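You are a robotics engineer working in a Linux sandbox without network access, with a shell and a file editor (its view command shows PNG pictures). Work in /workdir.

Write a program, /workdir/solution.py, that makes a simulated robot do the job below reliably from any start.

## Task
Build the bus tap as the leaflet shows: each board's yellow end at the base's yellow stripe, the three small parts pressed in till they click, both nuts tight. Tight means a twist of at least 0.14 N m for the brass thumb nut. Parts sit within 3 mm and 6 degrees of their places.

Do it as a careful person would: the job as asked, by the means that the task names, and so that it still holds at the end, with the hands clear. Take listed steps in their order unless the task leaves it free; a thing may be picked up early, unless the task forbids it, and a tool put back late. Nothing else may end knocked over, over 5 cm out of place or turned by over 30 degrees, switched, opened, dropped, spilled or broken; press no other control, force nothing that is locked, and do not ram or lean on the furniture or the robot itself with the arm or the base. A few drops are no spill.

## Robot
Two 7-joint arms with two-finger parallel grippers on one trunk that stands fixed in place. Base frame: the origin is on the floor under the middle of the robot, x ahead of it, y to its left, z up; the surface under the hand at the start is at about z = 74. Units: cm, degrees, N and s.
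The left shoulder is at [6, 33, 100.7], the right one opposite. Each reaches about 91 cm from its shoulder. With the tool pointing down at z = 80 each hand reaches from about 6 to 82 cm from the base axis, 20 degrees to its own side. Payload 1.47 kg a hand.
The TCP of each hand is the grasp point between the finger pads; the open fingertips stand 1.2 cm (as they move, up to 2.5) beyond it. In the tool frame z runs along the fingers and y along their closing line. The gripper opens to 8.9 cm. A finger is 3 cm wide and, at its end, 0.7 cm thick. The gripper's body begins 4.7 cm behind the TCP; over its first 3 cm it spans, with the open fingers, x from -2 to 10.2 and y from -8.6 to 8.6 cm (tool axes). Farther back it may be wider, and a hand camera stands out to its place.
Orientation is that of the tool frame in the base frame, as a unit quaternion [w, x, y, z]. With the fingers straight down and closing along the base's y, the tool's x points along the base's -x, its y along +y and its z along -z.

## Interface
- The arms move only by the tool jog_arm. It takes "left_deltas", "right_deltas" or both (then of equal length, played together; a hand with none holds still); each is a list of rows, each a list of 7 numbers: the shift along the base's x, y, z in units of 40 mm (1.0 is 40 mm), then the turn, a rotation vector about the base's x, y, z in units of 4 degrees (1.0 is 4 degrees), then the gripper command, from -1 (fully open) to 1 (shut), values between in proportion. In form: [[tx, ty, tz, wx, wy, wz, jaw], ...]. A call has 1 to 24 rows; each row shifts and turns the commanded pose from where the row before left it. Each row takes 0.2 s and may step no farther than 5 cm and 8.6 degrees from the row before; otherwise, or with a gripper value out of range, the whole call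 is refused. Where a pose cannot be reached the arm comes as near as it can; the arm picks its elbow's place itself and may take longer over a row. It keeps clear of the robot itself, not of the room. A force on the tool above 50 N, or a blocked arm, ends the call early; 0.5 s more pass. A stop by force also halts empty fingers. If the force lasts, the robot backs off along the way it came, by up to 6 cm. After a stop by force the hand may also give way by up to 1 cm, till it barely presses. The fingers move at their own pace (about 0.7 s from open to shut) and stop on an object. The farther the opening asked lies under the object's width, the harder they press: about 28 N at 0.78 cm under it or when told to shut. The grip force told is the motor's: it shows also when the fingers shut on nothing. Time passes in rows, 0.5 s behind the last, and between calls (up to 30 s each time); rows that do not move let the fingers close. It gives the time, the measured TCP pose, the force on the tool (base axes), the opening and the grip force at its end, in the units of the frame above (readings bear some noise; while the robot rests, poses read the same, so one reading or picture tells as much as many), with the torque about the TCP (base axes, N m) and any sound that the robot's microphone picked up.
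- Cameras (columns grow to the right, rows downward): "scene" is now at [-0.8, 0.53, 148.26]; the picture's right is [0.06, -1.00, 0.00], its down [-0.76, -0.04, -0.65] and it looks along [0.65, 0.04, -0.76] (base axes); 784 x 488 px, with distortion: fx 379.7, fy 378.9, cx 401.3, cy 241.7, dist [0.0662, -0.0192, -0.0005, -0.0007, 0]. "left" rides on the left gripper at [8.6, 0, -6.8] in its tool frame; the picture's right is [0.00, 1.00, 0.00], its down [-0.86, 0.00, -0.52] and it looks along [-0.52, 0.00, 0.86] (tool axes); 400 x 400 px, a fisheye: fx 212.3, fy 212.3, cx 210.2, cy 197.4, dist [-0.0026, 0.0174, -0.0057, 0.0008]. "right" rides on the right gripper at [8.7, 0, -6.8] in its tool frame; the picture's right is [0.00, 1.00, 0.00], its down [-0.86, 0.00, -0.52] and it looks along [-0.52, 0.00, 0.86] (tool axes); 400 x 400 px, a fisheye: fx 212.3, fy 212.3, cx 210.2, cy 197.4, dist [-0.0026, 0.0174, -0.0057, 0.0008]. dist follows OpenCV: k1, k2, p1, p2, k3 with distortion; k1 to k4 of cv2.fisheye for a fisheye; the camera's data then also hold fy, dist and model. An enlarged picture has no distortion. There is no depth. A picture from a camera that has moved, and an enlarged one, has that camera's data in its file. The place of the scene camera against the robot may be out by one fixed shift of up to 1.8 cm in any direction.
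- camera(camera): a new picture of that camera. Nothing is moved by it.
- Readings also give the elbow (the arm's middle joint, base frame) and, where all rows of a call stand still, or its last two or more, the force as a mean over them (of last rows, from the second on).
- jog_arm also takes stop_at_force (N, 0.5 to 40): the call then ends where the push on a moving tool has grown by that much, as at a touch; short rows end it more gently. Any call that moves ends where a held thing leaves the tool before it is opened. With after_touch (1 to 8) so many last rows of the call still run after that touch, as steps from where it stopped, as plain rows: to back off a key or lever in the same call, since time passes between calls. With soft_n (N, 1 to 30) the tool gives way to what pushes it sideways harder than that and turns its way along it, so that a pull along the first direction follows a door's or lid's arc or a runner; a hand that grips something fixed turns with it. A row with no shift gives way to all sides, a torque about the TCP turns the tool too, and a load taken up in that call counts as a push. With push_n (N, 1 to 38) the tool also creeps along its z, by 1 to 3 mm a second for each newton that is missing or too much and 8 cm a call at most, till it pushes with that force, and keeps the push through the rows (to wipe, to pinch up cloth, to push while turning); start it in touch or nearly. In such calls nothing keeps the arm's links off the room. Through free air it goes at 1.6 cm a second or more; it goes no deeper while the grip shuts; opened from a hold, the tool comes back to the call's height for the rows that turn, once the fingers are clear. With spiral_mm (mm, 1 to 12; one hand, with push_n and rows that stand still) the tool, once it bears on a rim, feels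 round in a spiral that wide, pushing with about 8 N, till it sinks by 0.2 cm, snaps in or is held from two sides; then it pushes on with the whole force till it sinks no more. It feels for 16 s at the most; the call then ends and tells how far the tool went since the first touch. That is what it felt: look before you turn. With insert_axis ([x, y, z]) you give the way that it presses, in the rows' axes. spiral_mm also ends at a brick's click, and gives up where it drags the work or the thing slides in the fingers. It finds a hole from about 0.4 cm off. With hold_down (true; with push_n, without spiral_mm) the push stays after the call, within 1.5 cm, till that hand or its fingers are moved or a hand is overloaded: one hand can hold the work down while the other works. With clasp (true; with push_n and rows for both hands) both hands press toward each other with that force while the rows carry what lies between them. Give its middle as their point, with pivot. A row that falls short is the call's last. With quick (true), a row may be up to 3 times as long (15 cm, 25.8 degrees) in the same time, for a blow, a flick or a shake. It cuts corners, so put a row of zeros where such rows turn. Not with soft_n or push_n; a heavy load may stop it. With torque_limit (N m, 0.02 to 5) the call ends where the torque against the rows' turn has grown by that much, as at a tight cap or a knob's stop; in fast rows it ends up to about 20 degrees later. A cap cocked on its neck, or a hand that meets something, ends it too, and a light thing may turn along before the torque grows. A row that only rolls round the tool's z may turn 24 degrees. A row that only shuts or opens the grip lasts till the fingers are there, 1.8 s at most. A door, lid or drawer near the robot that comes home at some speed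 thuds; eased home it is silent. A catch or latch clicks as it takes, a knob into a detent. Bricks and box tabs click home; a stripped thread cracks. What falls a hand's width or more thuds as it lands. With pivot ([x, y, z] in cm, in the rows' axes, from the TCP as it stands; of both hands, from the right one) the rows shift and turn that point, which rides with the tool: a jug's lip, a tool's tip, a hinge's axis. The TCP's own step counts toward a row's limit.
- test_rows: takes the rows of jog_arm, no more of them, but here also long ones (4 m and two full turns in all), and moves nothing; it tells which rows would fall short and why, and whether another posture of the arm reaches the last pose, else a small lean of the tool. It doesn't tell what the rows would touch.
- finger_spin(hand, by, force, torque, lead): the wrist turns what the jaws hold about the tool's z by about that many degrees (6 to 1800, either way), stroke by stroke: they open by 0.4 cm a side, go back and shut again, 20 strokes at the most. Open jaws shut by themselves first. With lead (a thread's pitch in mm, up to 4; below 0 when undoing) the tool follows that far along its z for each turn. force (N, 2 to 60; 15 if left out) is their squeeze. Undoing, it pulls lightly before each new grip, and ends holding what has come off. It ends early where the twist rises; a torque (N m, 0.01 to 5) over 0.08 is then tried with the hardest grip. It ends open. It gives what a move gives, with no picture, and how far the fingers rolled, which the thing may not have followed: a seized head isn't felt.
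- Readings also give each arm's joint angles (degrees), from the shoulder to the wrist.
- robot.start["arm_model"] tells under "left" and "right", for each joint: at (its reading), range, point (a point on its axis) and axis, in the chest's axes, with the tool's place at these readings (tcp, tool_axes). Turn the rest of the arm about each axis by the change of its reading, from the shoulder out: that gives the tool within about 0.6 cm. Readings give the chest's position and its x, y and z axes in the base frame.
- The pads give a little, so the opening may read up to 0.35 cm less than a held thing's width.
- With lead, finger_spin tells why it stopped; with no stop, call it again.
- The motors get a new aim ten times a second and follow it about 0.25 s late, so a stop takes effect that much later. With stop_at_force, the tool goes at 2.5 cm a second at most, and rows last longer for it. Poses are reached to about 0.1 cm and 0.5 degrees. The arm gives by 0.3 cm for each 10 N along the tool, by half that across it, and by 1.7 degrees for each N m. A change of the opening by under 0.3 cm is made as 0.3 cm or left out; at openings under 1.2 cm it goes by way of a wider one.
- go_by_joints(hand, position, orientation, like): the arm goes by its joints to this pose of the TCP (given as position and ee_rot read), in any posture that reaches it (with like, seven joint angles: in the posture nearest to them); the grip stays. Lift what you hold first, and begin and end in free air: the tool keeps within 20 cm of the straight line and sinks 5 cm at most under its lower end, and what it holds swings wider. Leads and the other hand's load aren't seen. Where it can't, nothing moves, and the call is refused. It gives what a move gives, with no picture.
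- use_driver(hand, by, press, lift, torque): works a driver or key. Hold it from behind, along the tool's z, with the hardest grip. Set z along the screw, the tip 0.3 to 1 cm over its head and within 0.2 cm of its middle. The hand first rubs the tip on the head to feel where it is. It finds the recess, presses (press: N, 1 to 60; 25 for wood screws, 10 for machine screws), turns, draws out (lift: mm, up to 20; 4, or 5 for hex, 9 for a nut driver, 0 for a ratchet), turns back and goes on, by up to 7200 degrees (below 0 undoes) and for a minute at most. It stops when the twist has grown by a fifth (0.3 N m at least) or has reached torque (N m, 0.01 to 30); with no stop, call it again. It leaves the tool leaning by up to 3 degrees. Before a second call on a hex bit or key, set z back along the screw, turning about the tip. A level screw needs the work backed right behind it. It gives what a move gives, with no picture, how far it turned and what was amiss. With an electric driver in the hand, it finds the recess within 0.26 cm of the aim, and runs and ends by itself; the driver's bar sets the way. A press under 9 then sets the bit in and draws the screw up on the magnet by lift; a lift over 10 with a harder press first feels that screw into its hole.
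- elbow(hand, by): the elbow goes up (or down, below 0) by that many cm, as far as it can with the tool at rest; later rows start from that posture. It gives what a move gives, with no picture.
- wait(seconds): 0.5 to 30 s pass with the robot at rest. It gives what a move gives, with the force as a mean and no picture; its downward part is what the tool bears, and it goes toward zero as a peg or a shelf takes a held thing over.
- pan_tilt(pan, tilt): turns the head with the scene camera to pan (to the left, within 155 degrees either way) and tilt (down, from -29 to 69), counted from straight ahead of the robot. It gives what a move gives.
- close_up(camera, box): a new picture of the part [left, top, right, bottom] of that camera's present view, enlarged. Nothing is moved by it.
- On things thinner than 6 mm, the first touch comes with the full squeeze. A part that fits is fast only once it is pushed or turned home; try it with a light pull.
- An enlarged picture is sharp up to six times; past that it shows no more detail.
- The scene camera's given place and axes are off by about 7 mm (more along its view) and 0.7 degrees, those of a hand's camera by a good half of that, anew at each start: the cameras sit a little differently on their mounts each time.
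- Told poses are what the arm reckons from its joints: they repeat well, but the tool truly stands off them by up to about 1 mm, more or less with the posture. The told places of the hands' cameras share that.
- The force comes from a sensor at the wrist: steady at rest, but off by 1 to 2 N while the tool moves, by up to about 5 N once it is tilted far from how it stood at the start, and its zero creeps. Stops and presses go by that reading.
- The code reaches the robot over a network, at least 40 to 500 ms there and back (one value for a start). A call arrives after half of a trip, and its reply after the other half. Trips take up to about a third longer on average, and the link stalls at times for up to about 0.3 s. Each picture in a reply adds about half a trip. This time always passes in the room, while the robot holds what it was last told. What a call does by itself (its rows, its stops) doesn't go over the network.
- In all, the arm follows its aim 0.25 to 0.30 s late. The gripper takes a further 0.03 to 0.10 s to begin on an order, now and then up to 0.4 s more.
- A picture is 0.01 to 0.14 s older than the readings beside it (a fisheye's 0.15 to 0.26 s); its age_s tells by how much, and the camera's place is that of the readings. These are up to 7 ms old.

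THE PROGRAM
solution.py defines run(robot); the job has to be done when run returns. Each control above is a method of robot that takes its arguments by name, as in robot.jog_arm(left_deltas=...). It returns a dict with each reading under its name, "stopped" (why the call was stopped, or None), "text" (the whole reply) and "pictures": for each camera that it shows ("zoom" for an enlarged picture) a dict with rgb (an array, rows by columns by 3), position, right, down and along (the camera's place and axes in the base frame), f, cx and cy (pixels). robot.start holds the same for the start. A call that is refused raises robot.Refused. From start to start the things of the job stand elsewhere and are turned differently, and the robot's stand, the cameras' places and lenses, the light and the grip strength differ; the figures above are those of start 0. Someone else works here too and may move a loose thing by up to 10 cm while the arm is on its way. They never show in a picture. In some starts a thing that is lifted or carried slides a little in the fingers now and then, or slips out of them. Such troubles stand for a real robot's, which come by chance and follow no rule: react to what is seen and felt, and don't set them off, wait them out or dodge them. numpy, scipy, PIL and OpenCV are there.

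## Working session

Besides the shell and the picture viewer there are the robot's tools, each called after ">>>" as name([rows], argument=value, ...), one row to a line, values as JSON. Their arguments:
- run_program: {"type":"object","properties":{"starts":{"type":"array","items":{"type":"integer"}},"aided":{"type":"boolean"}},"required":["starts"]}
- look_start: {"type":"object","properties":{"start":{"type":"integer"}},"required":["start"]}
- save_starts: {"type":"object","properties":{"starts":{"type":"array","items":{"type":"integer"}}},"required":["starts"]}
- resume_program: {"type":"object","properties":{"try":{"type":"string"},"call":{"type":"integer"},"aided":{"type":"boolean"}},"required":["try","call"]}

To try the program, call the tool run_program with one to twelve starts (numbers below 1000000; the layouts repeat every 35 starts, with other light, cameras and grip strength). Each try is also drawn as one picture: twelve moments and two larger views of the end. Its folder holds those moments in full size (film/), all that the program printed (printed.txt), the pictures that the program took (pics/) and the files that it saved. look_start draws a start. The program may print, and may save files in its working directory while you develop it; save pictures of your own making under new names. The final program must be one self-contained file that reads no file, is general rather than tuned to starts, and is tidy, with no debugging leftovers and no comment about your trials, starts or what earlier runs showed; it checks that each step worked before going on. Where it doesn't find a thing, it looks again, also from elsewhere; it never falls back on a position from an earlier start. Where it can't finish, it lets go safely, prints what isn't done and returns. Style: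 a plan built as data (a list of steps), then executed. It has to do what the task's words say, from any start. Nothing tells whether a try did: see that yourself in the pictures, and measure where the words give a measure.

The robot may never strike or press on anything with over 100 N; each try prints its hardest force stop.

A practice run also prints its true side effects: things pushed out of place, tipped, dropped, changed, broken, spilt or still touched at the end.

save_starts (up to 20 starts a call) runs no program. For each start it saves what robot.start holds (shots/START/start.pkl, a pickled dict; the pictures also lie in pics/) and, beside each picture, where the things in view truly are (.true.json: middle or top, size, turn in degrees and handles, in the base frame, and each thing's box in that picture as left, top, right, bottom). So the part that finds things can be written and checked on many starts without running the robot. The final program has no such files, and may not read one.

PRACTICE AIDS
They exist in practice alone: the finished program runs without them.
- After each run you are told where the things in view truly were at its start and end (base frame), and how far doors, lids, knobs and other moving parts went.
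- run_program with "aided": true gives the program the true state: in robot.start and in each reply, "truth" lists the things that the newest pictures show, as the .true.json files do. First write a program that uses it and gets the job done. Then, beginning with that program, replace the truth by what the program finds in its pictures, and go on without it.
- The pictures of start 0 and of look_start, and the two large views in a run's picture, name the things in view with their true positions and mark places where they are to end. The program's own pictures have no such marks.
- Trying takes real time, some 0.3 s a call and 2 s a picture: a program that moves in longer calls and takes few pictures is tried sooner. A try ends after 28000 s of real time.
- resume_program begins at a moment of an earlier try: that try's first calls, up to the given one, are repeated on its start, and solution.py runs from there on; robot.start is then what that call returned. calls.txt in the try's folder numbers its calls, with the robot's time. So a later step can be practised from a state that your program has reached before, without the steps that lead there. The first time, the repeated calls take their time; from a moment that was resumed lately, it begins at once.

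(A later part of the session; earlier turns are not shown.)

```bash
cd /workdir; wc -l src/*; cat src/h_job.py
```

```text
   88 src/a_geometry.py
  128 src/b_shape.py
  175 src/c_parts.py
  388 src/d_vision.py
  286 src/e_hand.py
  204 src/f_table.py
  151 src/g_grips.py
  488 src/h_job.py
 1908 total
# ---------------------------------------------------------------- finding things

TABLE = 74.0
PLAUSIBLE, CONVINCING = 0.5, 0.65         # the least merits of a part that is expected, and of one that is sought
CALIBRATION_VIEWS = ((30, -25, 0), (110, 28, 0), (200, 0, 22), (290, 10, -22))      # yaw, pitch, roll
SWEEP = list(itertools.product((72, 48), (-4, -28, 22, 44)))                        # where the hands look again


class Bench:
    """The robot at its table: it looks about, and keeps what is known of the table and the assembly."""

    def __init__(self, robot):
        self.hands = [Hand(robot, side) for side in ("left", "right")]
        self.head = Head(robot)
        self.table, self.base, self.fitted = TABLE, None, []
        self.overview = self.space = None
        self.shunned = []             # tool poses that led to trouble
        self.mirages = []             # kinds and places that a hand's look did not bear out

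    def assembly(self, without=None):
        """The base with what is fitted to it, in its own frame."""
        parts = [(BASE, np.eye(4)), *self.fitted]
        return sum((kind.shape.moved(pose) for kind, pose in parts if kind is not without), Shape())

    def map_space(self, kind=None, pose=None):
        """Map what is in the hands' way, leaving out the part that is to be taken."""
        self.overview.correction = self.head.correction
        work = None if self.base is None else self.assembly().moved(self.base)
        wanted = self.overview.silhouette(kind.shape, pose, 0.6) if kind else None
        self.space = Space(self.overview, self.table, self.shunned, work, wanted)

    def park(self, hand):
        if self.space and hand.away and not self.space.travel(hand, hand.home):
            hand.go(self.space.lifted(hand, hand.pose))
        hand.go_home()

    def move(self, hand, goal):
        """Bring a hand to or over the goal, with the other one out of its way."""
        for other in self.hands:
            if other is not hand and other.away:
                self.park(other)
        if not self.space.travel(hand, goal):
            self.park(hand)
            if not self.space.travel(hand, goal):
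                self.shunned.append(goal)
                raise Trouble(f"the {hand.side} hand finds no way to where it should go")

    def survey(self):
        for hand in self.hands:
            self.park(hand)
        self.overview = self.head.look(WORK_AREA, self.table)
        self.map_space()

    def view_of(self, point, radius, slant, hands=None, unlike=None):
        """A hand looks at a point; returns the hand and the view, which are None if no hand gets there."""
        best = self.space.viewpoint(hands or self.hands, point, max(20, 2.4 * radius), slant, unlike)
        if not best:
            return None, None
        _, hand, pose = best
        self.move(hand, pose)
        return hand, hand.look(point, radius)

    def past_work(self, view, without=None):
        """The view, knowing that the assembly is in the way."""
        return view if self.base is None else view.past(self.assembly(without).moved(self.base))

    def inspect(self, kind, rough, spread=1.5):
        """Measure the kind near a rough pose from two sides; returns its pose, or None if it isn't there."""
        radius = 0.55 * kind.size + spread + 0.8
        foot = apply(rough, kind.shape.corners)[:, 2].min()
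        level = foot if foot > self.table + 0.7 else self.table
        hand, first = self.view_of(rough[:3, 3], radius, 12)
        if not hand:
            return None
        score, pose = recognise(kind, [self.past_work(first)], rough[:3, 3], level, spread)
        if score < PLAUSIBLE:
            return None
        hand, second = self.view_of(pose[:3, 3], radius - spread / 2, 35, [hand], first)
        if not hand:
            return None
        score, pose = recognise(kind, [self.past_work(first), self.past_work(second)], pose[:3, 3], level, 1.2)
        return pose if score > CONVINCING else None

    def seen_from_head(self, kind):
        """Where the overview may show the kind: first the places that a closer look bears out."""
        barred = leaflets(self.overview, self.table) | self.overview.silhouette(self.assembly(), self.base, -0.3)
        doubtful = []
        for rough in candidates(kind, self.overview, self.table, barred)[:12]:
            close = self.head.look(ring(*rough[:2, 3], 11, 4), rough[2, 3])
            score, pose = recognise(kind, [close], rough[:3, 3], self.table, 1.2)
            if (abs(apply(inverse(self.base), pose[:3, 3])[:2]) < [7.5, 4.5]).all():
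                continue
            if score > CONVINCING and not any(other is kind and np.linalg.norm(place - pose[:3, 3]) < 3
                                              for other, place in self.mirages):
                yield pose
            else:
                doubtful.append((score, pose))
        yield from (pose for _, pose in sorted(doubtful, key=lambda result: -result[0])[:4])

    def seen_from_hand(self, kind, point, radius, levels):
        """Where a hand's look round a point shows the kind resting at one of the levels."""
        hand, view = self.view_of(np.array(point), radius, 12)
        if not hand:
            return []
        view, barred = self.past_work(view), np.zeros(view.rgb.shape[:2], bool)
        for other, pose in self.fitted:
            if other is kind:
                barred |= view.silhouette(kind.shape, self.base @ pose, 0.1)
        results = [recognise(kind, [view], rough[:3, 3], level, 1.0) for level in levels
                   for rough in candidates(kind, view, level, barred)[:4]
                   if under(self.space.fixed, rough[:3, 3]) < self.table + BATTERY_HEIGHT + 1]
        return [pose for score, pose in sorted(results, key=lambda result: -result[0])[:2] if score > CONVINCING]

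    def loose_parts(self, kind, dropped):
        """The poses of the loose parts of a kind, one by one; one that was dropped may lie on the assembly."""
        def measured(roughs, learn=False):
            for rough in roughs:
                pose = self.inspect(kind, rough)
                if pose is None:
                    self.mirages.append((kind, rough[:3, 3]))
                    continue
                if learn:
                    self.head.learn(self.overview, rough[:3, 3], pose[:3, 3])
                yield pose

        if dropped:
            deck = max([0] + [pose[2, 3] + BOARD for other, pose in self.fitted if other in BOARDS])
            levels = self.base[2, 3] + np.unique([0, deck, deck + 1.2, deck + SPACER, SHORT_POST])
            yield from measured(self.seen_from_hand(kind, apply(self.base, deck * Z), 11, levels))
        yield from measured(self.seen_from_head(kind), learn=True)
        for x, y in SWEEP:
            yield from measured(self.seen_from_hand(kind, (x, y, self.table), 16, [self.table]))

    def find_base(self):
        """Find the base, and learn from it how the cameras sit and how high the table is."""
        self.survey()
        for rough in candidates(BASE, self.overview, self.table, leaflets(self.overview, self.table))[:2]:
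            near, far = sorted(self.hands, key=lambda hand: -hand.sign * rough[1, 3])
            first = self.sight_base(near, rough)
            second = self.sight_base(far, first[-1][1]) if len(first) >= 3 else []
            if len(second) >= 3:
                height = np.mean([camera_correction(sightings)[1][2, 3] for sightings in (first, second)])
                far.correction, _ = camera_correction(second, height)
                near.correction, self.base = camera_correction(first, height)
                self.table = height - PLATE - 0.1
                self.head.learn(self.overview, rough[:3, 3], self.base[:3, 3])
                return
        raise Trouble("the base was not found")

    def sight_base(self, hand, pose):
        """Look at the base from several sides; returns the views, each with the pose that it shows."""
        sightings = []
        for yaw, pitch, roll in CALIBRATION_VIEWS:
            middle = apply(pose, [0, 0, 2])
            attitudes = [turn(Z, hand.sign * (yaw + more)) @ DOWN @ turn(Y, share * pitch) @ turn(X, share * roll)
                         for share in (1, -1, 0) for more in (0, -30, 30)]
            best = cheapest([(rank / 3, hand.facing(middle, 25, attitude)) for rank, attitude in enumerate(attitudes)],
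                            lambda tool: self.space.effort(hand, self.space.lifted(hand, tool), hand.width))
            if not best:
                continue
            self.move(hand, best[1])
            view = hand.look(middle, 10 if sightings else 12)
            guesses = [pose @ turn(Z, angle) for angle in range(-12, 13, 3)]
            starts = [start for _, start in search(BASE.shape, guesses, [view], 1.5 if sightings else 4)[:2]]
            seen = best_fit(BASE.shape, starts, [view], (2, 2, 2), (5, 5, 10))
            if merit(BASE, seen, [view]) > CONVINCING:
                sightings.append((view, seen))
                pose = seen
        return sightings

    def check_base(self):
        """Make sure from the overview that the base is where it was, else measure it anew."""
        work = Kind("base", self.assembly(), "yellow")
        guesses = [self.base @ turn(Z, angle) for angle in (0, -6, 6)]
        score, seen = search(work.shape, guesses, [self.overview], 2.0)[0]
        if score > 0.5 and gap(seen, self.base)[0] < 0.8 and gap(seen, self.base)[1] < 3:
            return
        former, self.base = self.base, None
        try:
            for rough in candidates(work, self.overview, self.table, leaflets(self.overview, self.table))[:3]:
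                self.base = self.inspect(work, rough)
                if self.base is not None:
                    return self.map_space()
            raise Trouble("the base was not found")
        finally:
            self.base = former if self.base is None else self.base

    def track(self, view, board=None, far=False):
        """Measure the base anew, and the board that takes a plug; returns the frame in which places count."""
        views, starts = [self.past_work(view, without=BASE)], [self.base]
        if far:
            guesses = [self.base @ turn(Z, angle) for angle in np.arange(-6, 7, 1.5)]
            starts += [start for _, start in search(BASE.shape, guesses, views, 1.2)[:3]]
        base = best_fit(BASE.shape, starts, views, (0.5, 0.5, 0.003) if far else (0.02, 0.02, 0.003),
                        (0.02, 0.02, 3 if far else 0.1), (0.2, 0.5) if far else (0.15,))
        if far and merit(BASE, base, views) < CONVINCING:
            raise Trouble("the base is no longer where it was")
        self.base = base
        if board is None:
            return base
        nominal = next(pose for kind, pose in self.fitted if kind is board)
        views = [self.past_work(view, without=board)]
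        seen = best_fit(board.shape, [base @ nominal], views, (0.03, 0.03, 0.003), (0.02, 0.02, 0.5), (0.2,))
        return seen @ inverse(nominal)


# ---------------------------------------------------------------- the job

SLIDE_FORCE, SNAP_FORCE, NUT_TORQUE = 7, 24, 0.2
SEATED, AT_RIM, ON_THREAD = 0.25, 0.42, 0.7      # how high over its seat the tool stands, by touch
ATTEMPTS = 6


@dataclass
class Step:
    """An action on a part, the part's place on the base, and the board that it plugs into."""
    action: object
    kind: Kind
    place: tuple
    board: Kind = None
    attempts: int = 0


class Builder(Bench):
    """Fetches and fits the parts."""

    @property
    def down(self):
        return -self.base[:3, 2]

    def approach(self, hand, tool, opening):
        """Bring the open fingers in line with a grip, a little short of it."""
        before = tool @ shift(z=-5)
        hand.open(opening)
        self.move(hand, before)
        if hand.feel(before, step=1.0):
            self.shunned.append(tool)
            raise Trouble(f"the {hand.side} hand met something on its way down")

    def pick(self, transfer, kind):
        """Take the part, after a last look at it."""
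        hand, grip, start = transfer.hand, transfer.grip, transfer.start
        self.approach(hand, start @ grip.pose, grip.opening)
        view = hand.look(start[:3, 3], 0.55 * kind.size + 1.2)
        pose = best_fit(kind.shape, [start], [view], (0.2, 0.2, 0.003), (0.1, 0.1, 2), (0.25,))
        if merit(kind, pose, [view]) < PLAUSIBLE:
            raise Trouble(f"the {kind.name} is no longer where it was")
        tool = (frame(start[:3, :3], pose[:3, 3]) if kind.round else pose) @ grip.pose
        hand.go(tool @ shift(z=-2.5))
        if hand.feel(tool):
            hand.go(hand.pose @ shift(z=-0.1))
        else:
            hand.settle(tool, 0.06)
        if gap(hand.pose, tool)[0] < 0.4:
            hand.shut()
        if abs(hand.width - grip.width) > 0.35:
            self.shunned += [tool, tool @ turn(Z, 180)]
            hand.open(grip.opening)
            hand.go(hand.pose @ shift(z=-3))
            raise Trouble(f"the fingers did not get hold of the {kind.name}")
        offset = apply(inverse(hand.pose), tool[:3, 3]) * [1, 0, 1]
        hand.load = Load(kind, shift(*offset) @ inverse(grip.pose), grip.width)
        hand.jog(way(hand.pose, shift(z=2.5) @ hand.pose, step=0.7))

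    def release(self, hand):
        """Open the fingers a little, and draw them back along the tool."""
        if hand.opening == 0:
            hand.open(hand.width + 0.8)
        hand.jog(way(hand.pose, hand.pose @ shift(z=-3.5), step=0.8), 1)

    def put_down(self, hand, end):
        """Set the held part down so that it rests at the end pose."""
        tool = end @ inverse(hand.load.pose)
        self.move(hand, tool)
        if not hand.feel(shift(z=0.7) @ tool):
            hand.feel(shift(z=-0.3) @ tool, force=3, step=0.1)
        self.release(hand)

    def free_hands(self):
        """Put down what a hand still holds, where there is room."""
        for hand in self.hands:
            if hand.load:
                self.put_down(hand, Planner(self.space, [hand], hand.load.kind).refuge(hand))
            elif hand.opening == 0:
                self.release(hand)

    def fetch(self, step):
        """Get the part into a hand with the grip that fits it; returns the hand and the part's seat."""
        kind = step.kind
        goals = ways_round(kind, self.base @ shift(*step.place), Z)
        for pose in self.loose_parts(kind, dropped=step.attempts > 1):
            for moves in range(5):
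                self.map_space(kind, pose)
                transfer = Planner(self.space, self.hands, kind).plan(pose, goals, moves > 0)
                if not transfer:
                    break
                self.pick(transfer, kind)
                if transfer.final:
                    return transfer.hand, inverse(self.base) @ transfer.end
                self.put_down(transfer.hand, transfer.end)
                pose = self.inspect(kind, transfer.end)
                if pose is None:
                    raise Trouble(f"the {kind.name} did not come to rest as it should")
        raise Trouble(f"no {kind.name} was found where a hand can take it")

    def straddle(self, step, rise):
        """Put open fingers round a part that sits so high over its seat; returns the hand and its seated pose."""
        hand, grip, tool = Planner(self.space, self.hands, step.kind).in_place(self.base @ shift(*step.place))
        on_base = inverse(self.base) @ tool
        self.approach(hand, tool, grip.opening)
        self.track(hand.look(apply(self.base, 3 * Z), 10), far=True)
        seated = self.base @ on_base
        hand.go(seated @ shift(z=-2.5))
        if hand.feel(seated @ shift(z=-rise)):
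            self.shunned.append(tool)
            hand.go(hand.pose @ shift(z=-3))
            raise Trouble(f"the fingers met something beside the {step.kind.name}")
        return hand, seated

    def line_up(self, hand, step, seat, lift):
        """Hold the part just over its seat, by what the hand's camera shows; returns the seated tool pose."""
        load = hand.load

        def over(work, height):
            return work @ shift(z=height) @ seat @ inverse(load.pose)

        def past_load(view):
            return view.past(load.kind.shape.moved(hand.pose @ load.pose))

        self.move(hand, over(self.base, max(lift, TALL_POST - seat[2, 3]) + 2.5))
        work = self.track(past_load(hand.look(apply(self.base, 3 * Z), 9.5)), far=True)
        for _ in range(4):
            if hand.feel(over(work, lift)):
                hand.go(shift(z=0.5) @ hand.pose)
            view = hand.look(apply(hand.pose, load.pose[:3, 3]), 0.5 * load.kind.size + 3.5)
            hand.measure_load(view)
            work = self.track(past_load(view), step.board)
            distance, angle = gap(hand.pose, over(work, lift))
            if distance < 0.25 and angle < 2:
                hand.settle(over(work, lift))
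                return over(work, 0)
        raise Trouble(f"the {load.kind.name} can't be lined up over its place")

    def short_of(self, hand, seated):
        """How far the tool stands over its seated pose."""
        return (seated[:3, 3] - hand.pose[:3, 3]) @ self.down

    def slide_down(self, hand, seated, within):
        """Lower a part down the posts; returns whether it came that near to its seat."""
        for again in (False, True):
            before = np.inf
            if again:
                hand.seek(SLIDE_FORCE + 2, self.down)
            while within - 0.2 < self.short_of(hand, seated) < before - 0.15:
                before = self.short_of(hand, seated)
                hand.press(SLIDE_FORCE, self.down)
            if self.short_of(hand, seated) < within:
                return True
        return False

    def click_in(self, hand, seated):
        """Press a plug into its socket; returns whether it went home."""
        clicked = hand.press(SLIDE_FORCE, self.down)
        if not clicked and self.short_of(hand, seated) > AT_RIM:
            clicked = hand.seek(SNAP_FORCE, self.down)
        if not clicked and self.short_of(hand, seated) < AT_RIM:
            clicked = hand.press(SNAP_FORCE, self.down) or self.short_of(hand, seated) < SEATED
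        return clicked

    def seating(self, step, hands=None):
        """Look at a part's place; returns how high over it the part sits, which is infinite if it isn't there."""
        kind, seat = step.kind, shift(*step.place)
        hand, view = self.view_of(apply(self.base, step.place), 10, 38, hands)
        if not hand:
            raise Trouble("no hand can get a view of the assembly")
        seat = self.track(view.past(kind.shape.moved(self.base @ seat)), step.board, far=True) @ seat
        view = self.past_work(hand.look(seat[:3, 3], 0.55 * kind.size + 2), without=NUT)
        starts = [seat @ shift(z=rise) for rise in (0, 0.3, 0.6, 0.9)]
        pose = best_fit(kind.shape, starts, [view], (0.03, 0.03, 0.3), (2, 2, 2), (0.25,))
        error = inverse(seat) @ pose
        there = (merit(kind, pose, [view]) > PLAUSIBLE and np.linalg.norm(error[:2, 3]) < 0.25
                 and angle_between(error[:3, 2], Z) < 5 and error[2, 3] > -0.6)
        return max(error[2, 3], 0) if there else np.inf

    def insert(self, step, lift, drive):
        """Fetch a part, line it up at that height and drive it home; returns the hand, which still holds it."""
        hand, seat = self.fetch(step)
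        for _ in range(3):
            seated = self.line_up(hand, step, seat, lift)
            if drive(hand, seated):
                return hand
            rise = max(0.3, lift - self.short_of(hand, seated))
            hand.jog(way(hand.pose, shift(*-rise * self.down) @ hand.pose, step=0.4), 1)
        self.shunned.append(seated)
        raise Trouble(f"the {step.kind.name} does not go into its place")

    def install(self, step, lift, drive, force, within=0.45):
        """Fit a part, let go and check it; one that an earlier attempt has left near its seat is pressed home."""
        rise = self.seating(step) if step.attempts > 1 else np.inf
        if rise > 1.0:
            hand = self.insert(step, lift, drive)
        else:
            hand, _ = self.straddle(step, rise)
            hand.shut()
            hand.press(force, self.down)
        if step.kind is NUT:
            hand.spin(720, 15, 0.07)
        else:
            hand.push(1, self.down, 3)
        self.release(hand)
        if self.seating(step, [hand]) > within:
            raise Trouble(f"the {step.kind.name} is not seated")
        self.fitted.append((step.kind, shift(*step.place)))

    def stack(self, step):
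        """Thread a board, a spacer or a nut onto the posts."""
        lift = TALL_POST + 0.4 + step.kind.height(Z) - step.place[2]
        within = ON_THREAD if step.kind is NUT else SEATED
        self.install(step, lift, functools.partial(self.slide_down, within=within), SLIDE_FORCE, within + 0.2)

    def plug_in(self, step):
        self.install(step, 1.1, self.click_in, SNAP_FORCE)

    def tighten(self, step):
        """Run a nut down its post, then turn it hard with a fresh, deep grip."""
        hand, seated = self.straddle(step, 0.35)
        stopped = any(hand.spin(1080, 15, 0.07) for _ in range(4))
        if stopped:
            hand.feel(shift(*self.short_of(hand, seated) * self.down) @ hand.pose, step=0.1)
        tight = stopped and hand.spin(45, 60, NUT_TORQUE)
        self.release(hand)
        if not tight or self.seating(step, [hand]) > 0.45:
            raise Trouble("the nut is not tight")

    def carry_out(self, step):
        step.attempts += 1
        self.free_hands()
        self.survey()
        self.check_base()
        step.action(self, step)

    def finish(self):
        self.free_hands()
        for hand in self.hands:
            self.park(hand)


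def plan():
    """The leaflet's steps."""
    low, middle, top = STANDOFF + np.arange(3) * (BOARD + SPACER)        # the undersides of the three boards
    plug, spacer, nut = SOCKET_TOP + 0.3, BOARD + SPACER / 2, BOARD + 0.7
    return [
        Step(Builder.stack, BLACK, (0, 0, low)),
        Step(Builder.plug_in, BLUE, (-MODULE_X, 0, low + plug), BLACK),
        Step(Builder.plug_in, RED, (MODULE_X, 0, low + plug), BLACK),
        Step(Builder.stack, BAR, (-POST_X, 0, low + spacer)),
        Step(Builder.stack, BAR, (POST_X, 0, low + spacer)),
        Step(Builder.stack, GREEN, (0, 0, middle)),
        Step(Builder.plug_in, PURPLE, (PURPLE_X, 0, middle + plug), GREEN),
        Step(Builder.stack, BAR, (-POST_X, 0, middle + spacer)),
        Step(Builder.stack, BAR, (POST_X, 0, middle + spacer)),
        Step(Builder.stack, BROWN, (0, 0, top)),
        Step(Builder.stack, NUT, (POST_X, POST_Y, top + nut)),
        Step(Builder.stack, NUT, (-POST_X, -POST_Y, top + nut)),
        Step(Builder.tighten, NUT, (POST_X, POST_Y, top + nut)),
        Step(Builder.tighten, NUT, (-POST_X, -POST_Y, top + nut)),
    ]


def persevere(action, *arguments):
    """Try an action till it works; returns whether it did."""
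    for _ in range(ATTEMPTS):
        try:
            action(*arguments)
            return True
        except (Trouble, ValueError, cv2.error) as trouble:
            print(f"Trouble: {trouble}.")
    return False


def run(robot):
    builder, steps = Builder(robot), plan()
    if persevere(builder.find_base):
        while steps and persevere(builder.carry_out, steps[0]):
            steps.pop(0)
    persevere(builder.finish)
    missing = ", ".join(f"{step.action.__name__.replace('_', ' ')} ({step.kind.name})" for step in steps)
    print(f"Not done: {missing}." if steps else "The bus tap is built.")
```

```bash
cd /workdir; cat src/e_hand.py; cat dev/trace.py; cat dev/make.sh
```

```text
# ---------------------------------------------------------------- the hands

DOWN = frame(np.diag([-1.0, 1.0, -1.0]))
FULL_WIDTH = 8.88
HOME_POSTURE = np.array([30.0, -45.0, -35.0, 130.0, -25.0, 86.0, -140.0])


def fingertip(width):
    """How far the fingertips stand beyond the TCP at this opening."""
    return np.sqrt(5.3 ** 2 - (width / 2 - 0.95) ** 2) - 2.8


def gripper_boxes(width):
    """The gripper as boxes (x0, x1, y0, y1, z0, z1) in the tool frame; the pads come first."""
    tip, pad, knuckle = fingertip(width), width / 2, 5.2 + 0.39 * width
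    finger = [(-1.5, 1.5, pad, pad + 0.7, tip - 3.9, tip),
              (-0.8, 0.8, pad + 0.7, pad + 1.3, tip - 3.9, tip - 0.8),
              (-1.1, 1.1, pad, (pad + 1.3 + knuckle) / 2, -3.0, tip - 3.6),
              (-1.1, 1.1, pad, knuckle, -7.7, -2.9)]
    boxes = [box for x0, x1, y0, y1, z0, z1 in finger
             for box in ((x0, x1, y0, y1, z0, z1), (x0, x1, -y1, -y0, z0, z1))]
    return boxes + [(-2, 2, -4.9, 4.9, -12, -4.7), (-5.2, -2, -3, 3, -11.5, -7.5), (2, 10.4, -2.3, 2.3, -11, -5.7)]


@functools.lru_cache(None)
def gripper_screen(width):
    """What the gripper hides from its own camera."""
    shape = Shape()
    for box in gripper_boxes(width)[:4]:
        shape.solid(oblong(*box[:4]), *box[4:])
    return shape


@functools.lru_cache(None)
def gripper_points(width):
    """Points all over the gripper's skin, and the room that each of them needs."""
    points, room = [], []
    for index, box in enumerate(gripper_boxes(width)):
        low, high = np.array(box).reshape(3, 2).T
        step = 0.5 if index < 4 else 1.2
        grid = np.array(list(itertools.product(
            *(np.linspace(a, b, int(np.ceil((b - a) / step)) + 1) for a, b in zip(low, high)))))
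        grid = grid[((grid < low + 1e-6) | (grid > high - 1e-6)).any(1)]
        points.append(grid)
        room.append(np.full(len(grid), index >= 4))
    return np.vstack(points), np.concatenate(room)


def way(start, goal, wind=0, step=4.0, angle=8.0):
    """Poses in steps from start to goal, with so many more full turns about the vertical."""
    change = goal[:3, :3] @ start[:3, :3].T
    quaternion = Rotation.from_matrix(change).as_quat()
    yaw = (np.degrees(2 * np.arctan2(*quaternion[2:])) + 180) % 360 - 180 + 360 * wind
    lean = as_step(turn(Z, -yaw) @ frame(change))
    stride = goal[:3, 3] - start[:3, 3]
    count = int(np.ceil(max(1, np.linalg.norm(stride) / step,
                            np.hypot(yaw, np.degrees(np.linalg.norm(lean))) / angle)))
    return [frame((turn(Z, yaw * share) @ nudge(lean * share) @ start)[:3, :3], start[:3, 3] + share * stride)
            for share in np.arange(1, count + 1) / count]


class Arm:
    """The kinematics of one arm."""

    def __init__(self, model, chest):
        self.zero = np.array(model["at"], float)
        self.low, self.high = np.array(model["range"], float).T
        self.points = apply(chest, model["point"])
        self.axes = unit(np.array(model["axis"]) @ chest[:3, :3].T)
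        self.crosses = np.array([np.cross(np.eye(3), axis) for axis in self.axes])
        self.tool = chest @ frame(orthonormal(np.array(model["tool_axes"], float).T), model["tcp"])

    def forward(self, angles):
        """The tool's pose, and each joint's place and axis."""
        turns = np.radians(angles - self.zero)[:, None, None]
        joints = np.tile(np.eye(4), (7, 1, 1))
        joints[:, :3, :3] += np.sin(turns) * self.crosses + (1 - np.cos(turns)) * (self.crosses @ self.crosses)
        joints[:, :3, 3] = self.points - np.einsum("nij,nj->ni", joints[:, :3, :3], self.points)
        chain = np.array(list(itertools.accumulate(joints, np.matmul)))
        return (chain[-1] @ self.tool, np.einsum("nij,nj->ni", chain[:, :3, :3], self.points) + chain[:, :3, 3],
                np.einsum("nij,nj->ni", chain[:, :3, :3], self.axes))

    def follow(self, angles, poses):
        """The joint angles after passing through the poses, and by how much the last is missed."""
        angles = np.array(angles, float)
        for goal, rounds in zip(poses, [2] * (len(poses) - 1) + [10]):
            for _ in range(rounds):
                tool, points, axes = self.forward(angles)
                error = np.r_[20 * cv2.Rodrigues(goal[:3, :3] @ tool[:3, :3].T)[0].ravel(),
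                              goal[:3, 3] - tool[:3, 3]]
                if np.linalg.norm(error) < 0.05:
                    break
                slopes = np.vstack([20 * axes.T, np.cross(axes, tool[:3, 3] - points).T])
                change = np.degrees(slopes.T @ np.linalg.solve(slopes @ slopes.T + 2 * np.eye(6), error))
                angles += change * min(1, 25 / abs(change[:6]).max(initial=1))
        return angles, np.linalg.norm(error)

    def strain(self, angles):
        """How near a posture is to the joints' limits, a stretched elbow or a straight wrist."""
        spare = np.minimum(angles - self.low, self.high - angles)
        spare -= [0, 0, 0, 10, 0, 0, 15]
        if spare.min() < 8:
            return np.inf
        return (ramp(spare, 35, 8) ** 2).sum() + ramp(angles[5], 35, 5) ** 2

    def skin(self, angles):
        """Points on the lower side of the forearm and the wrist."""
        points = self.forward(angles)[1]
        centres = np.vstack([np.linspace(points[3], points[4], 6), np.linspace(points[4], points[6], 3)])
        around = np.vstack([[-Z], np.c_[ring(0, 0, 1, 6), np.zeros(6)], np.c_[ring(0, 0, 0.7, 6), np.full(6, -0.7)]])
        return (centres[:, None] + 5.0 * around).reshape(-1, 3)


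@dataclass
class Load:
    """A part in a hand: its pose in the tool frame, and how wide it is between the pads."""
    kind: Kind
    pose: np.ndarray
    width: float


class Hand:
    """One arm with its gripper and its camera."""

    def __init__(self, robot, side):
        self.robot, self.side, self.reply = robot, side, robot.start
        self.sign = 1 if side == "left" else -1
        start = robot.start
        self.arm = Arm(start["arm_model"][side], frame(np.array(start["chest axes"]).T, start["chest position"]))
        self.home = shift(34, 48 * self.sign, 104) @ turn(Z, 30 * self.sign) @ DOWN
        self.posture = self.arm.follow(HOME_POSTURE, way(self.arm.forward(HOME_POSTURE)[0], self.home))[0]
        self.fisheye = start["pictures"][side]
        self.lens = inverse(self.pose) @ told_pose(self.fisheye)
        self.correction = np.eye(4)
        self.opening, self.load = FULL_WIDTH, None

    def read(self, name):
        return np.array(self.reply[f"{self.side}_{name}"], float)

    @property
    def pose(self):
        return frame(Rotation.from_quat(np.roll(self.read("ee_rot"), -1)).as_matrix(), self.read("position"))

    @property
    def width(self):
        return round(self.load.width if self.load else float(self.read("width")), 1)

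    @property
    def away(self):
        return gap(self.pose, self.home)[0] > 2

    def facing(self, point, distance, attitude):
        """The tool's pose, in this attitude, from which its camera sees the point past the fingers."""
        return shift(*point) @ attitude @ shift(*-(self.lens[:3, 3] + distance * unit([-0.4, 0, 0.917])))

    def posture_at(self, pose):
        """The joint angles with which the arm, coming from home, takes this pose; None if it can't."""
        angles, miss = self.arm.follow(self.posture, way(self.home, pose, step=20, angle=45))
        angles[6] = (angles[6] + 180) % 360 - 180
        return angles if miss < 0.15 else None

    def order(self, control, **arguments):
        """Call one of the robot's controls; returns why it stopped, if it did."""
        try:
            self.reply = getattr(self.robot, control)(**arguments)
        except self.robot.Refused as refusal:
            raise Trouble(f"the robot refused a move ({refusal})") from refusal
        stopped = self.reply["stopped"]
        if self.load and self.opening == 0 and (
                self.read("width") < self.load.width - 0.6 or "left the tool" in (stopped or "")):
            name, self.load = self.load.kind.name, None
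            raise Trouble(f"the {name} slipped out of the fingers")
        return stopped

    def rows(self, poses, still=0):
        poses, jaw = [self.pose, *poses], 1 - 2 * self.opening / FULL_WIDTH
        rows = [[*(b[:3, 3] - a[:3, 3]) / 4, *np.degrees(as_step(frame(b[:3, :3] @ a[:3, :3].T))[:3]) / 4, jaw]
                for a, b in zip(poses, poses[1:])]
        return np.array(rows + [[0] * 6 + [jaw]] * still, float).tolist()

    def jog(self, poses, still=0, **options):
        """Pass through the poses, then stay for so many rows; returns why it stopped, if it did."""
        rows = self.rows(poses, still)
        for first in range(0, len(rows), 24):
            stopped = self.order("jog_arm", **{f"{self.side}_deltas": rows[first:first + 24]}, **options)
            if stopped:
                return stopped
        return None

    def reaches(self, poses):
        """Whether the robot expects to pass through the poses."""
        rows = self.rows(poses[::-(1 + len(poses) // 24)][::-1])
        return "fall short" not in self.robot.test_rows(**{f"{self.side}_deltas": rows})["text"]

    def route(self, goals, limit=180):
        """The poses through the goals, turning the way round that keeps the last joint within the limit."""
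        start, angles, poses = self.pose, self.read("joint angles"), []
        for goal in goals:
            angles = self.arm.follow(angles, way(start, goal, step=8, angle=20))[0]
            over = int(np.sign(angles[6])) if abs(angles[6]) > limit else 0
            angles[6] -= 360 * over
            poses += way(start, goal, -self.sign * over)
            start = goal
        return poses

    def follow(self, poses):
        """Move through free air."""
        stopped = self.jog(poses, 2)
        distance, angle = gap(self.pose, poses[-1])
        if stopped or distance > 1.0 or angle > 4:
            raise Trouble(f"the {self.side} hand did not get where it should ({stopped or 'it fell short'})")

    def go(self, goal):
        self.follow(way(self.pose, goal))

    def feel(self, goal, force=4.0, step=0.5):
        """Move gently; returns whether the hand met something on the way."""
        return bool(self.jog(way(self.pose, goal, step=step, angle=2), 2, stop_at_force=force))

    def settle(self, goal, within=0.03):
        """Correct small errors of the pose."""
        for _ in range(3):
            distance, angle = gap(self.pose, goal)
            if distance < within and angle < 0.3:
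                break
            self.go(goal)

    def push(self, force, direction, rows, **options):
        """Push with a force for so many rows; returns whether a click was heard."""
        self.jog([], rows, push_n=force, insert_axis=direction.tolist(), **options)
        return any(sound in (self.reply.get("heard") or "") for sound in ("snap", "click"))

    def press(self, force, direction):
        """Push straight, giving way to the sides."""
        return self.push(force, direction, 10, soft_n=2)

    def seek(self, force, direction):
        """Feel round for the hole, then push."""
        return self.push(force, direction, 2, spiral_mm=4)

    def spin(self, degrees, squeeze, torque):
        """Screw on what is between the pads; returns whether the twist rose."""
        self.load = None
        stopped = self.order("finger_spin", hand=self.side, by=degrees, force=squeeze, torque=torque, lead=NUT_PITCH)
        self.opening = self.width
        return "twist" in (stopped or "")

    def open(self, width):
        self.opening, self.load = min(width, FULL_WIDTH), None
        self.jog([], 1)

    def shut(self):
        self.opening = 0
        self.jog([], 1)

    def go_home(self):
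        """Go to the place beside the work, and take up the posture that leaves most freedom."""
        if self.away and self.jog(self.route([self.home])):
            raise Trouble(f"the {self.side} hand was stopped on its way")
        if self.away or abs(self.read("joint angles") - self.posture).max() > 12:
            quaternion = np.roll(Rotation.from_matrix(self.home[:3, :3]).as_quat(), 1)
            self.order("go_by_joints", hand=self.side, position=self.home[:3, 3].tolist(),
                       orientation=quaternion.tolist(), like=self.posture.tolist())

    def measure_load(self, view):
        """See how the part sits between the pads."""
        load, tool = self.load, self.pose
        pose = held_pose(load.kind, view, tool, tool @ load.pose, apply(tool, (fingertip(load.width) - 0.4) * Z))
        if pose is None:
            raise Trouble(f"the {load.kind.name} does not sit in the fingers as it should")
        load.pose = inverse(tool) @ pose

    def look(self, point, radius):
        """An enlarged picture of what lies within the radius of a point."""
        ray = apply(inverse(self.pose @ self.lens), point)
        lens, size = self.fisheye, np.array(self.fisheye["rgb"].shape[1::-1])
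        middle = [lens["cx"], lens["cy"]] + lens["f"] * unit(ray[:2]) * np.arccos(unit(ray)[2])
        half = max(lens["f"] * np.arctan(radius / np.linalg.norm(ray)), 34)
        middle = np.clip(middle, half, size - half)
        box = [int(edge) for edge in (*(middle - half), *(middle + half))]
        picture = self.robot.close_up(camera=self.side, box=box)["pictures"]["zoom"]
        screen = gripper_screen(round(self.width + (0.3 if self.load else 0), 1)).moved(self.pose)
        return View(picture["rgb"], picture["f"], (picture["cx"], picture["cy"]), told_pose(picture),
                    self.correction, screen)




# ======== dev trace (not part of the final program)
import pickle, time, traceback, sys
from PIL import Image
np.set_printoptions(precision=2, suppress=True, linewidth=200)
_L = open('log.txt', 'w'); _T0 = time.time(); _S = dict(n=0, calls=0, clock=0, truth=[], rec=[], builder=None)
def _say(*a): print(f"[{_S['calls']} t{_S['clock']:.0f} r{time.time()-_T0:.0f}]", *a, file=_L, flush=True)
def _p(p): return f"{p[:3,3]}/{Rotation.from_matrix(p[:3,:3]).as_euler('ZYX',degrees=True).round(1)}" if p is not None else 'None'
def _tp(p):
    s=swing(p[:3,2],-Z); q=s@p
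    return f"{p[:3,3]} yaw{np.degrees(np.arctan2(-q[1,0],-q[0,0])):.0f} tilt{angle_between(p[:3,2],-Z):.0f}"
def _true(kind, pose):
    key = {'base':'tap base','black board':'black int','green board':'green dri','brown board':'brown','blue module':'blue trans','red module':'red iso','purple plug':'purple','spacer':'spacer bar','nut':'thumb nut'}[kind.name]
    c = apply(pose, (kind.shape.corners.min(0)+kind.shape.corners.max(0))/2)
    ts = sorted((t for t in _S['truth'] if key in t['name']), key=lambda t: np.linalg.norm(c-t['centre']))
    return f"  TRUE d{np.array(ts[0]['centre'])-c} yaw{ts[0]['yaw']} tilt{ts[0]['tilt']}" if ts else ''
class _Robot:
    def __init__(s, r): s._r = r; s.start = r.start; s.Refused = r.Refused
    def __getattr__(s, name):
        def call(**k):
            _S['calls'] += 1; r = getattr(s._r, name)(**k); _S['clock'] = r.get('clock', _S['clock'])
            if 'truth' in r and r.get('pictures'): _S['truth'] = r['truth']
            h = 'left' if 'left_deltas' in k or k.get('hand') == 'left' else 'right'
            if name == 'test_rows' and 'short' in r['text']: _say('    TEST', r['text'][:200])
            _S['last'] = r.get('text', '')
            if name in ('jog_arm', 'finger_spin', 'go_by_joints') and (r['stopped'] or r.get('heard') or 'push_n' in k or name == 'finger_spin' or 0):
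                _say('    ', name, h, {a: b for a, b in k.items() if 'deltas' not in a and a not in ('insert_axis','soft_n','hand','position','orientation','like','lead')}, r[h+'_position'], 'F', r[h+'_contact_force'], 'T', r[h+'_wrist_torque'], 'w', r[h+'_width'], (r['stopped'] or '')[:90], r.get('heard') or '', [l for l in r['text'].splitlines() if 'roll' in l] if name == 'finger_spin' else '')
            return r
        return call
def _wrap(owner, name, after=None, before=None):
    f = owner[name] if isinstance(owner, dict) else getattr(owner, name)
    def g(*a, **k):
        m = before(*a, **k) if before else None
        try: r = f(*a, **k)
        except Trouble as t:
            _say('!!', name, t, *((_S['last'][:700].replace(chr(10), '; '),) if name == 'follow' else ())); raise
        except Exception:
            _say('!!!', name, traceback.format_exc()[-600:]); raise
        if after: after(r, m, *a, **k)
        return r
    if isinstance(owner, dict): owner[name] = g
    else: setattr(owner, name, g)
    return g
def _tag(view, m, *a, **k):
    _S['n'] += 1; view.id = _S['calls']
def _keep(what, kind, pose, views, **more):
    _S['rec'].append(dict(what=what, kind=kind.name, pose=pose, call=_S['calls'], truth=_S['truth'], views=[dict(id=v.id, focal=v.focal, centre=v.centre, told=v.told, correction=v.correction, planes=None if v.screen is None else v.screen.planes, white=_S['builder'].head.white if v.size[0] > 400 else None) for v in views], **more))
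    pickle.dump(_S['rec'], open('rec.pkl', 'wb'))
_wrap(Hand, 'look', _tag); _wrap(Head, 'look', _tag)
def _rec(r, m, kind, views, *a):
    _say('  recognise', kind.name, [v.id for v in views], 'scene' if views[0].size[0] > 400 else '', f'{r[0]:.2f}', np.array(support(kind.shape, r[1], views)), f'{lettering(kind, r[1], views):.2f}' if kind.colour in LETTERING else '', _p(r[1]), _true(kind, r[1])); _keep('recognise', kind, r[1], views, place=a[0], table=a[1], spread=a[2])
_wrap(globals(), 'recognise', _rec)
def _cc(r, m, sightings, height=None):
    s = as_step(r[0]); _say('  calibration', np.degrees(s[:3]), s[3:], _p(r[1]), _true(BASE, r[1]))
    for v, p in sightings if height else []:
        e = as_step(inverse(r[1]) @ v.told @ r[0] @ inverse(v.pose) @ p); _say('     ', v.id, np.degrees(e[:3]), e[3:], np.array(support(BASE.shape, p, [v]))); _keep('calibrate', BASE, p, [v])
_wrap(globals(), 'camera_correction', _cc)
_wrap(Planner, 'plan', lambda t, m, *a: _say('  plan', *((t.hand.side, 'FINAL' if t.final else 'stage', f'cost {t.cost:.2f} w{t.grip.width:.1f} o{t.grip.opening:.1f} gc{t.grip.cost:.2f}', _tp(t.start @ t.grip.pose), '->', _tp(t.end @ t.grip.pose)) if t else ('NONE',)), f'{time.time()-m:.1f}s'), lambda *a: time.time())
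_wrap(Builder, 'carry_out', None, lambda b, step: (_S.update(builder=b), _S.pop('seated', 0), _say('=====', step.action.__name__, step.kind.name, np.array(step.place), step.attempts + 1)))
_wrap(Bench, 'find_base', lambda r, m, b: _say('table', round(b.table, 2)), lambda b: _S.update(builder=b))
_wrap(Bench, 'check_base', lambda r, m, b: gap(m, b.base)[0] > 0 and _say('  BASE ANEW', _p(m), _p(b.base), _true(BASE, b.base)), lambda b: b.base.copy())
_wrap(Bench, 'seen_from_hand', lambda r, m, b, kind, point, *a: _say('  from hand', np.array(point), [_p(p) for p in r]))
_wrap(Builder, 'pick', lambda r, m, b, t, kind, *a: _say('  picked', t.hand.read('width'), 'offset', as_step(t.hand.load.pose @ t.grip.pose)[3:], t.hand.read('joint angles').round()))
def _ml(r, old, hand, view, *a):
    e = as_step(inverse(old) @ hand.load.pose); k = hand.load.kind; p = hand.pose @ hand.load.pose
    _say('  load', view.id, 'moved', hand.load.pose[:3, 3] - old[:3, 3], np.degrees(old[:3,:3] @ e[:3]).round(1), np.array(support(k.shape, p, [view])), _true(k, p)); _keep('load', k, p, [view], tool=hand.pose, old=old, width=hand.load.width)
_wrap(Hand, 'measure_load', _ml, lambda hand, view, *a: hand.load.pose.copy())
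def _tr(r, old, b, view, board=None, far=False):
    e = as_step(inverse(old) @ b.base); f = as_step(inverse(b.base) @ r)
    v = view.past(b.assembly(without=BASE).moved(b.base))
    _say('  track', view.id, 'far' if far else '', e[3:5], np.degrees(e[2]).round(2), np.array(support(BASE.shape, b.base, [v])), *(('board', f[3:5], np.degrees(f[2]).round(2)) if board else ()), _true(BASE, b.base)); _keep('track', BASE, b.base, [v])
_wrap(Bench, 'track', _tr, lambda b, *a, **k: b.base.copy())
def _lu(r, m, b, hand, step, slot, lift):
    e = inverse(b.base) @ hand.pose @ inverse(r) @ b.base; _S['seated'] = r
    _say('  lined up: off', apply(inverse(frame(b.base[:3,:3])), hand.pose[:3,3] - r[:3,3]) - [0,0,lift], np.degrees(as_step(e)[:3]).round(1), hand.read('joint angles').round())
_wrap(Builder, 'line_up', _lu)
for _n in ('press', 'seek'): _wrap(Hand, _n, lambda r, m, hand, *a, _n=_n: 'seated' in _S and _say('      off', _n, apply(inverse(frame(_S['builder'].base[:3,:3])), hand.pose[:3,3] - _S['seated'][:3,3]), np.degrees(as_step(_S['seated'] @ inverse(hand.pose))[:3]).round(1)))
_wrap(Builder, 'seating', lambda r, m, *a: _say('  seating', round(r, 2)))
_wrap(Hand, 'follow')
_wrap(Hand, 'open', lambda r, m, hand, w: np.linalg.norm(m[1]) > 4 and _say('      opened', hand.pose[:3, 3] - m[0][:3, 3], m[1], hand.read('contact_force')), lambda hand, w: (hand.pose, hand.read('contact_force')))
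_merit = merit
def merit(kind, pose, views):
    r = _merit(kind, pose, views); who = sys._getframe(1).f_code.co_name
    if who in ('pick', 'is_seated', 'sight_base', 'seating'):
        b = _S['builder']; _say('   merit', who, views[0].id, f'{r:.2f}', np.array(support(kind.shape, pose, views)), _p(inverse(b.base) @ pose if 'seat' in who else pose), _true(kind, pose)); _keep(who, kind, pose, views)
    return r
_run = run
def run(robot):
    global plan
    full = plan()
    plan = lambda: full[:LIMIT or None]
    try: _run(_Robot(robot))
    except Exception: _say(traceback.format_exc()); print('CRASH', traceback.format_exc()[-400:])
    _say('end'); print('calls', _S['calls'], 'clock', _S['clock'], 'real', round(time.time()-_T0))
#!/bin/bash
# usage: make.sh [limit]   (dev build with trace) ; make.sh final
cd /workdir
if [ "$1" = final ]; then cat src/[a-z]_*.py > solution.py; else (cat src/[a-z]_*.py dev/trace.py; echo "LIMIT = ${1:-0}"; echo "ATTEMPTS = ${2:-6}") > solution.py; fi
python3 -c "import ast;ast.parse(open('solution.py').read())" && wc -l solution.py
```

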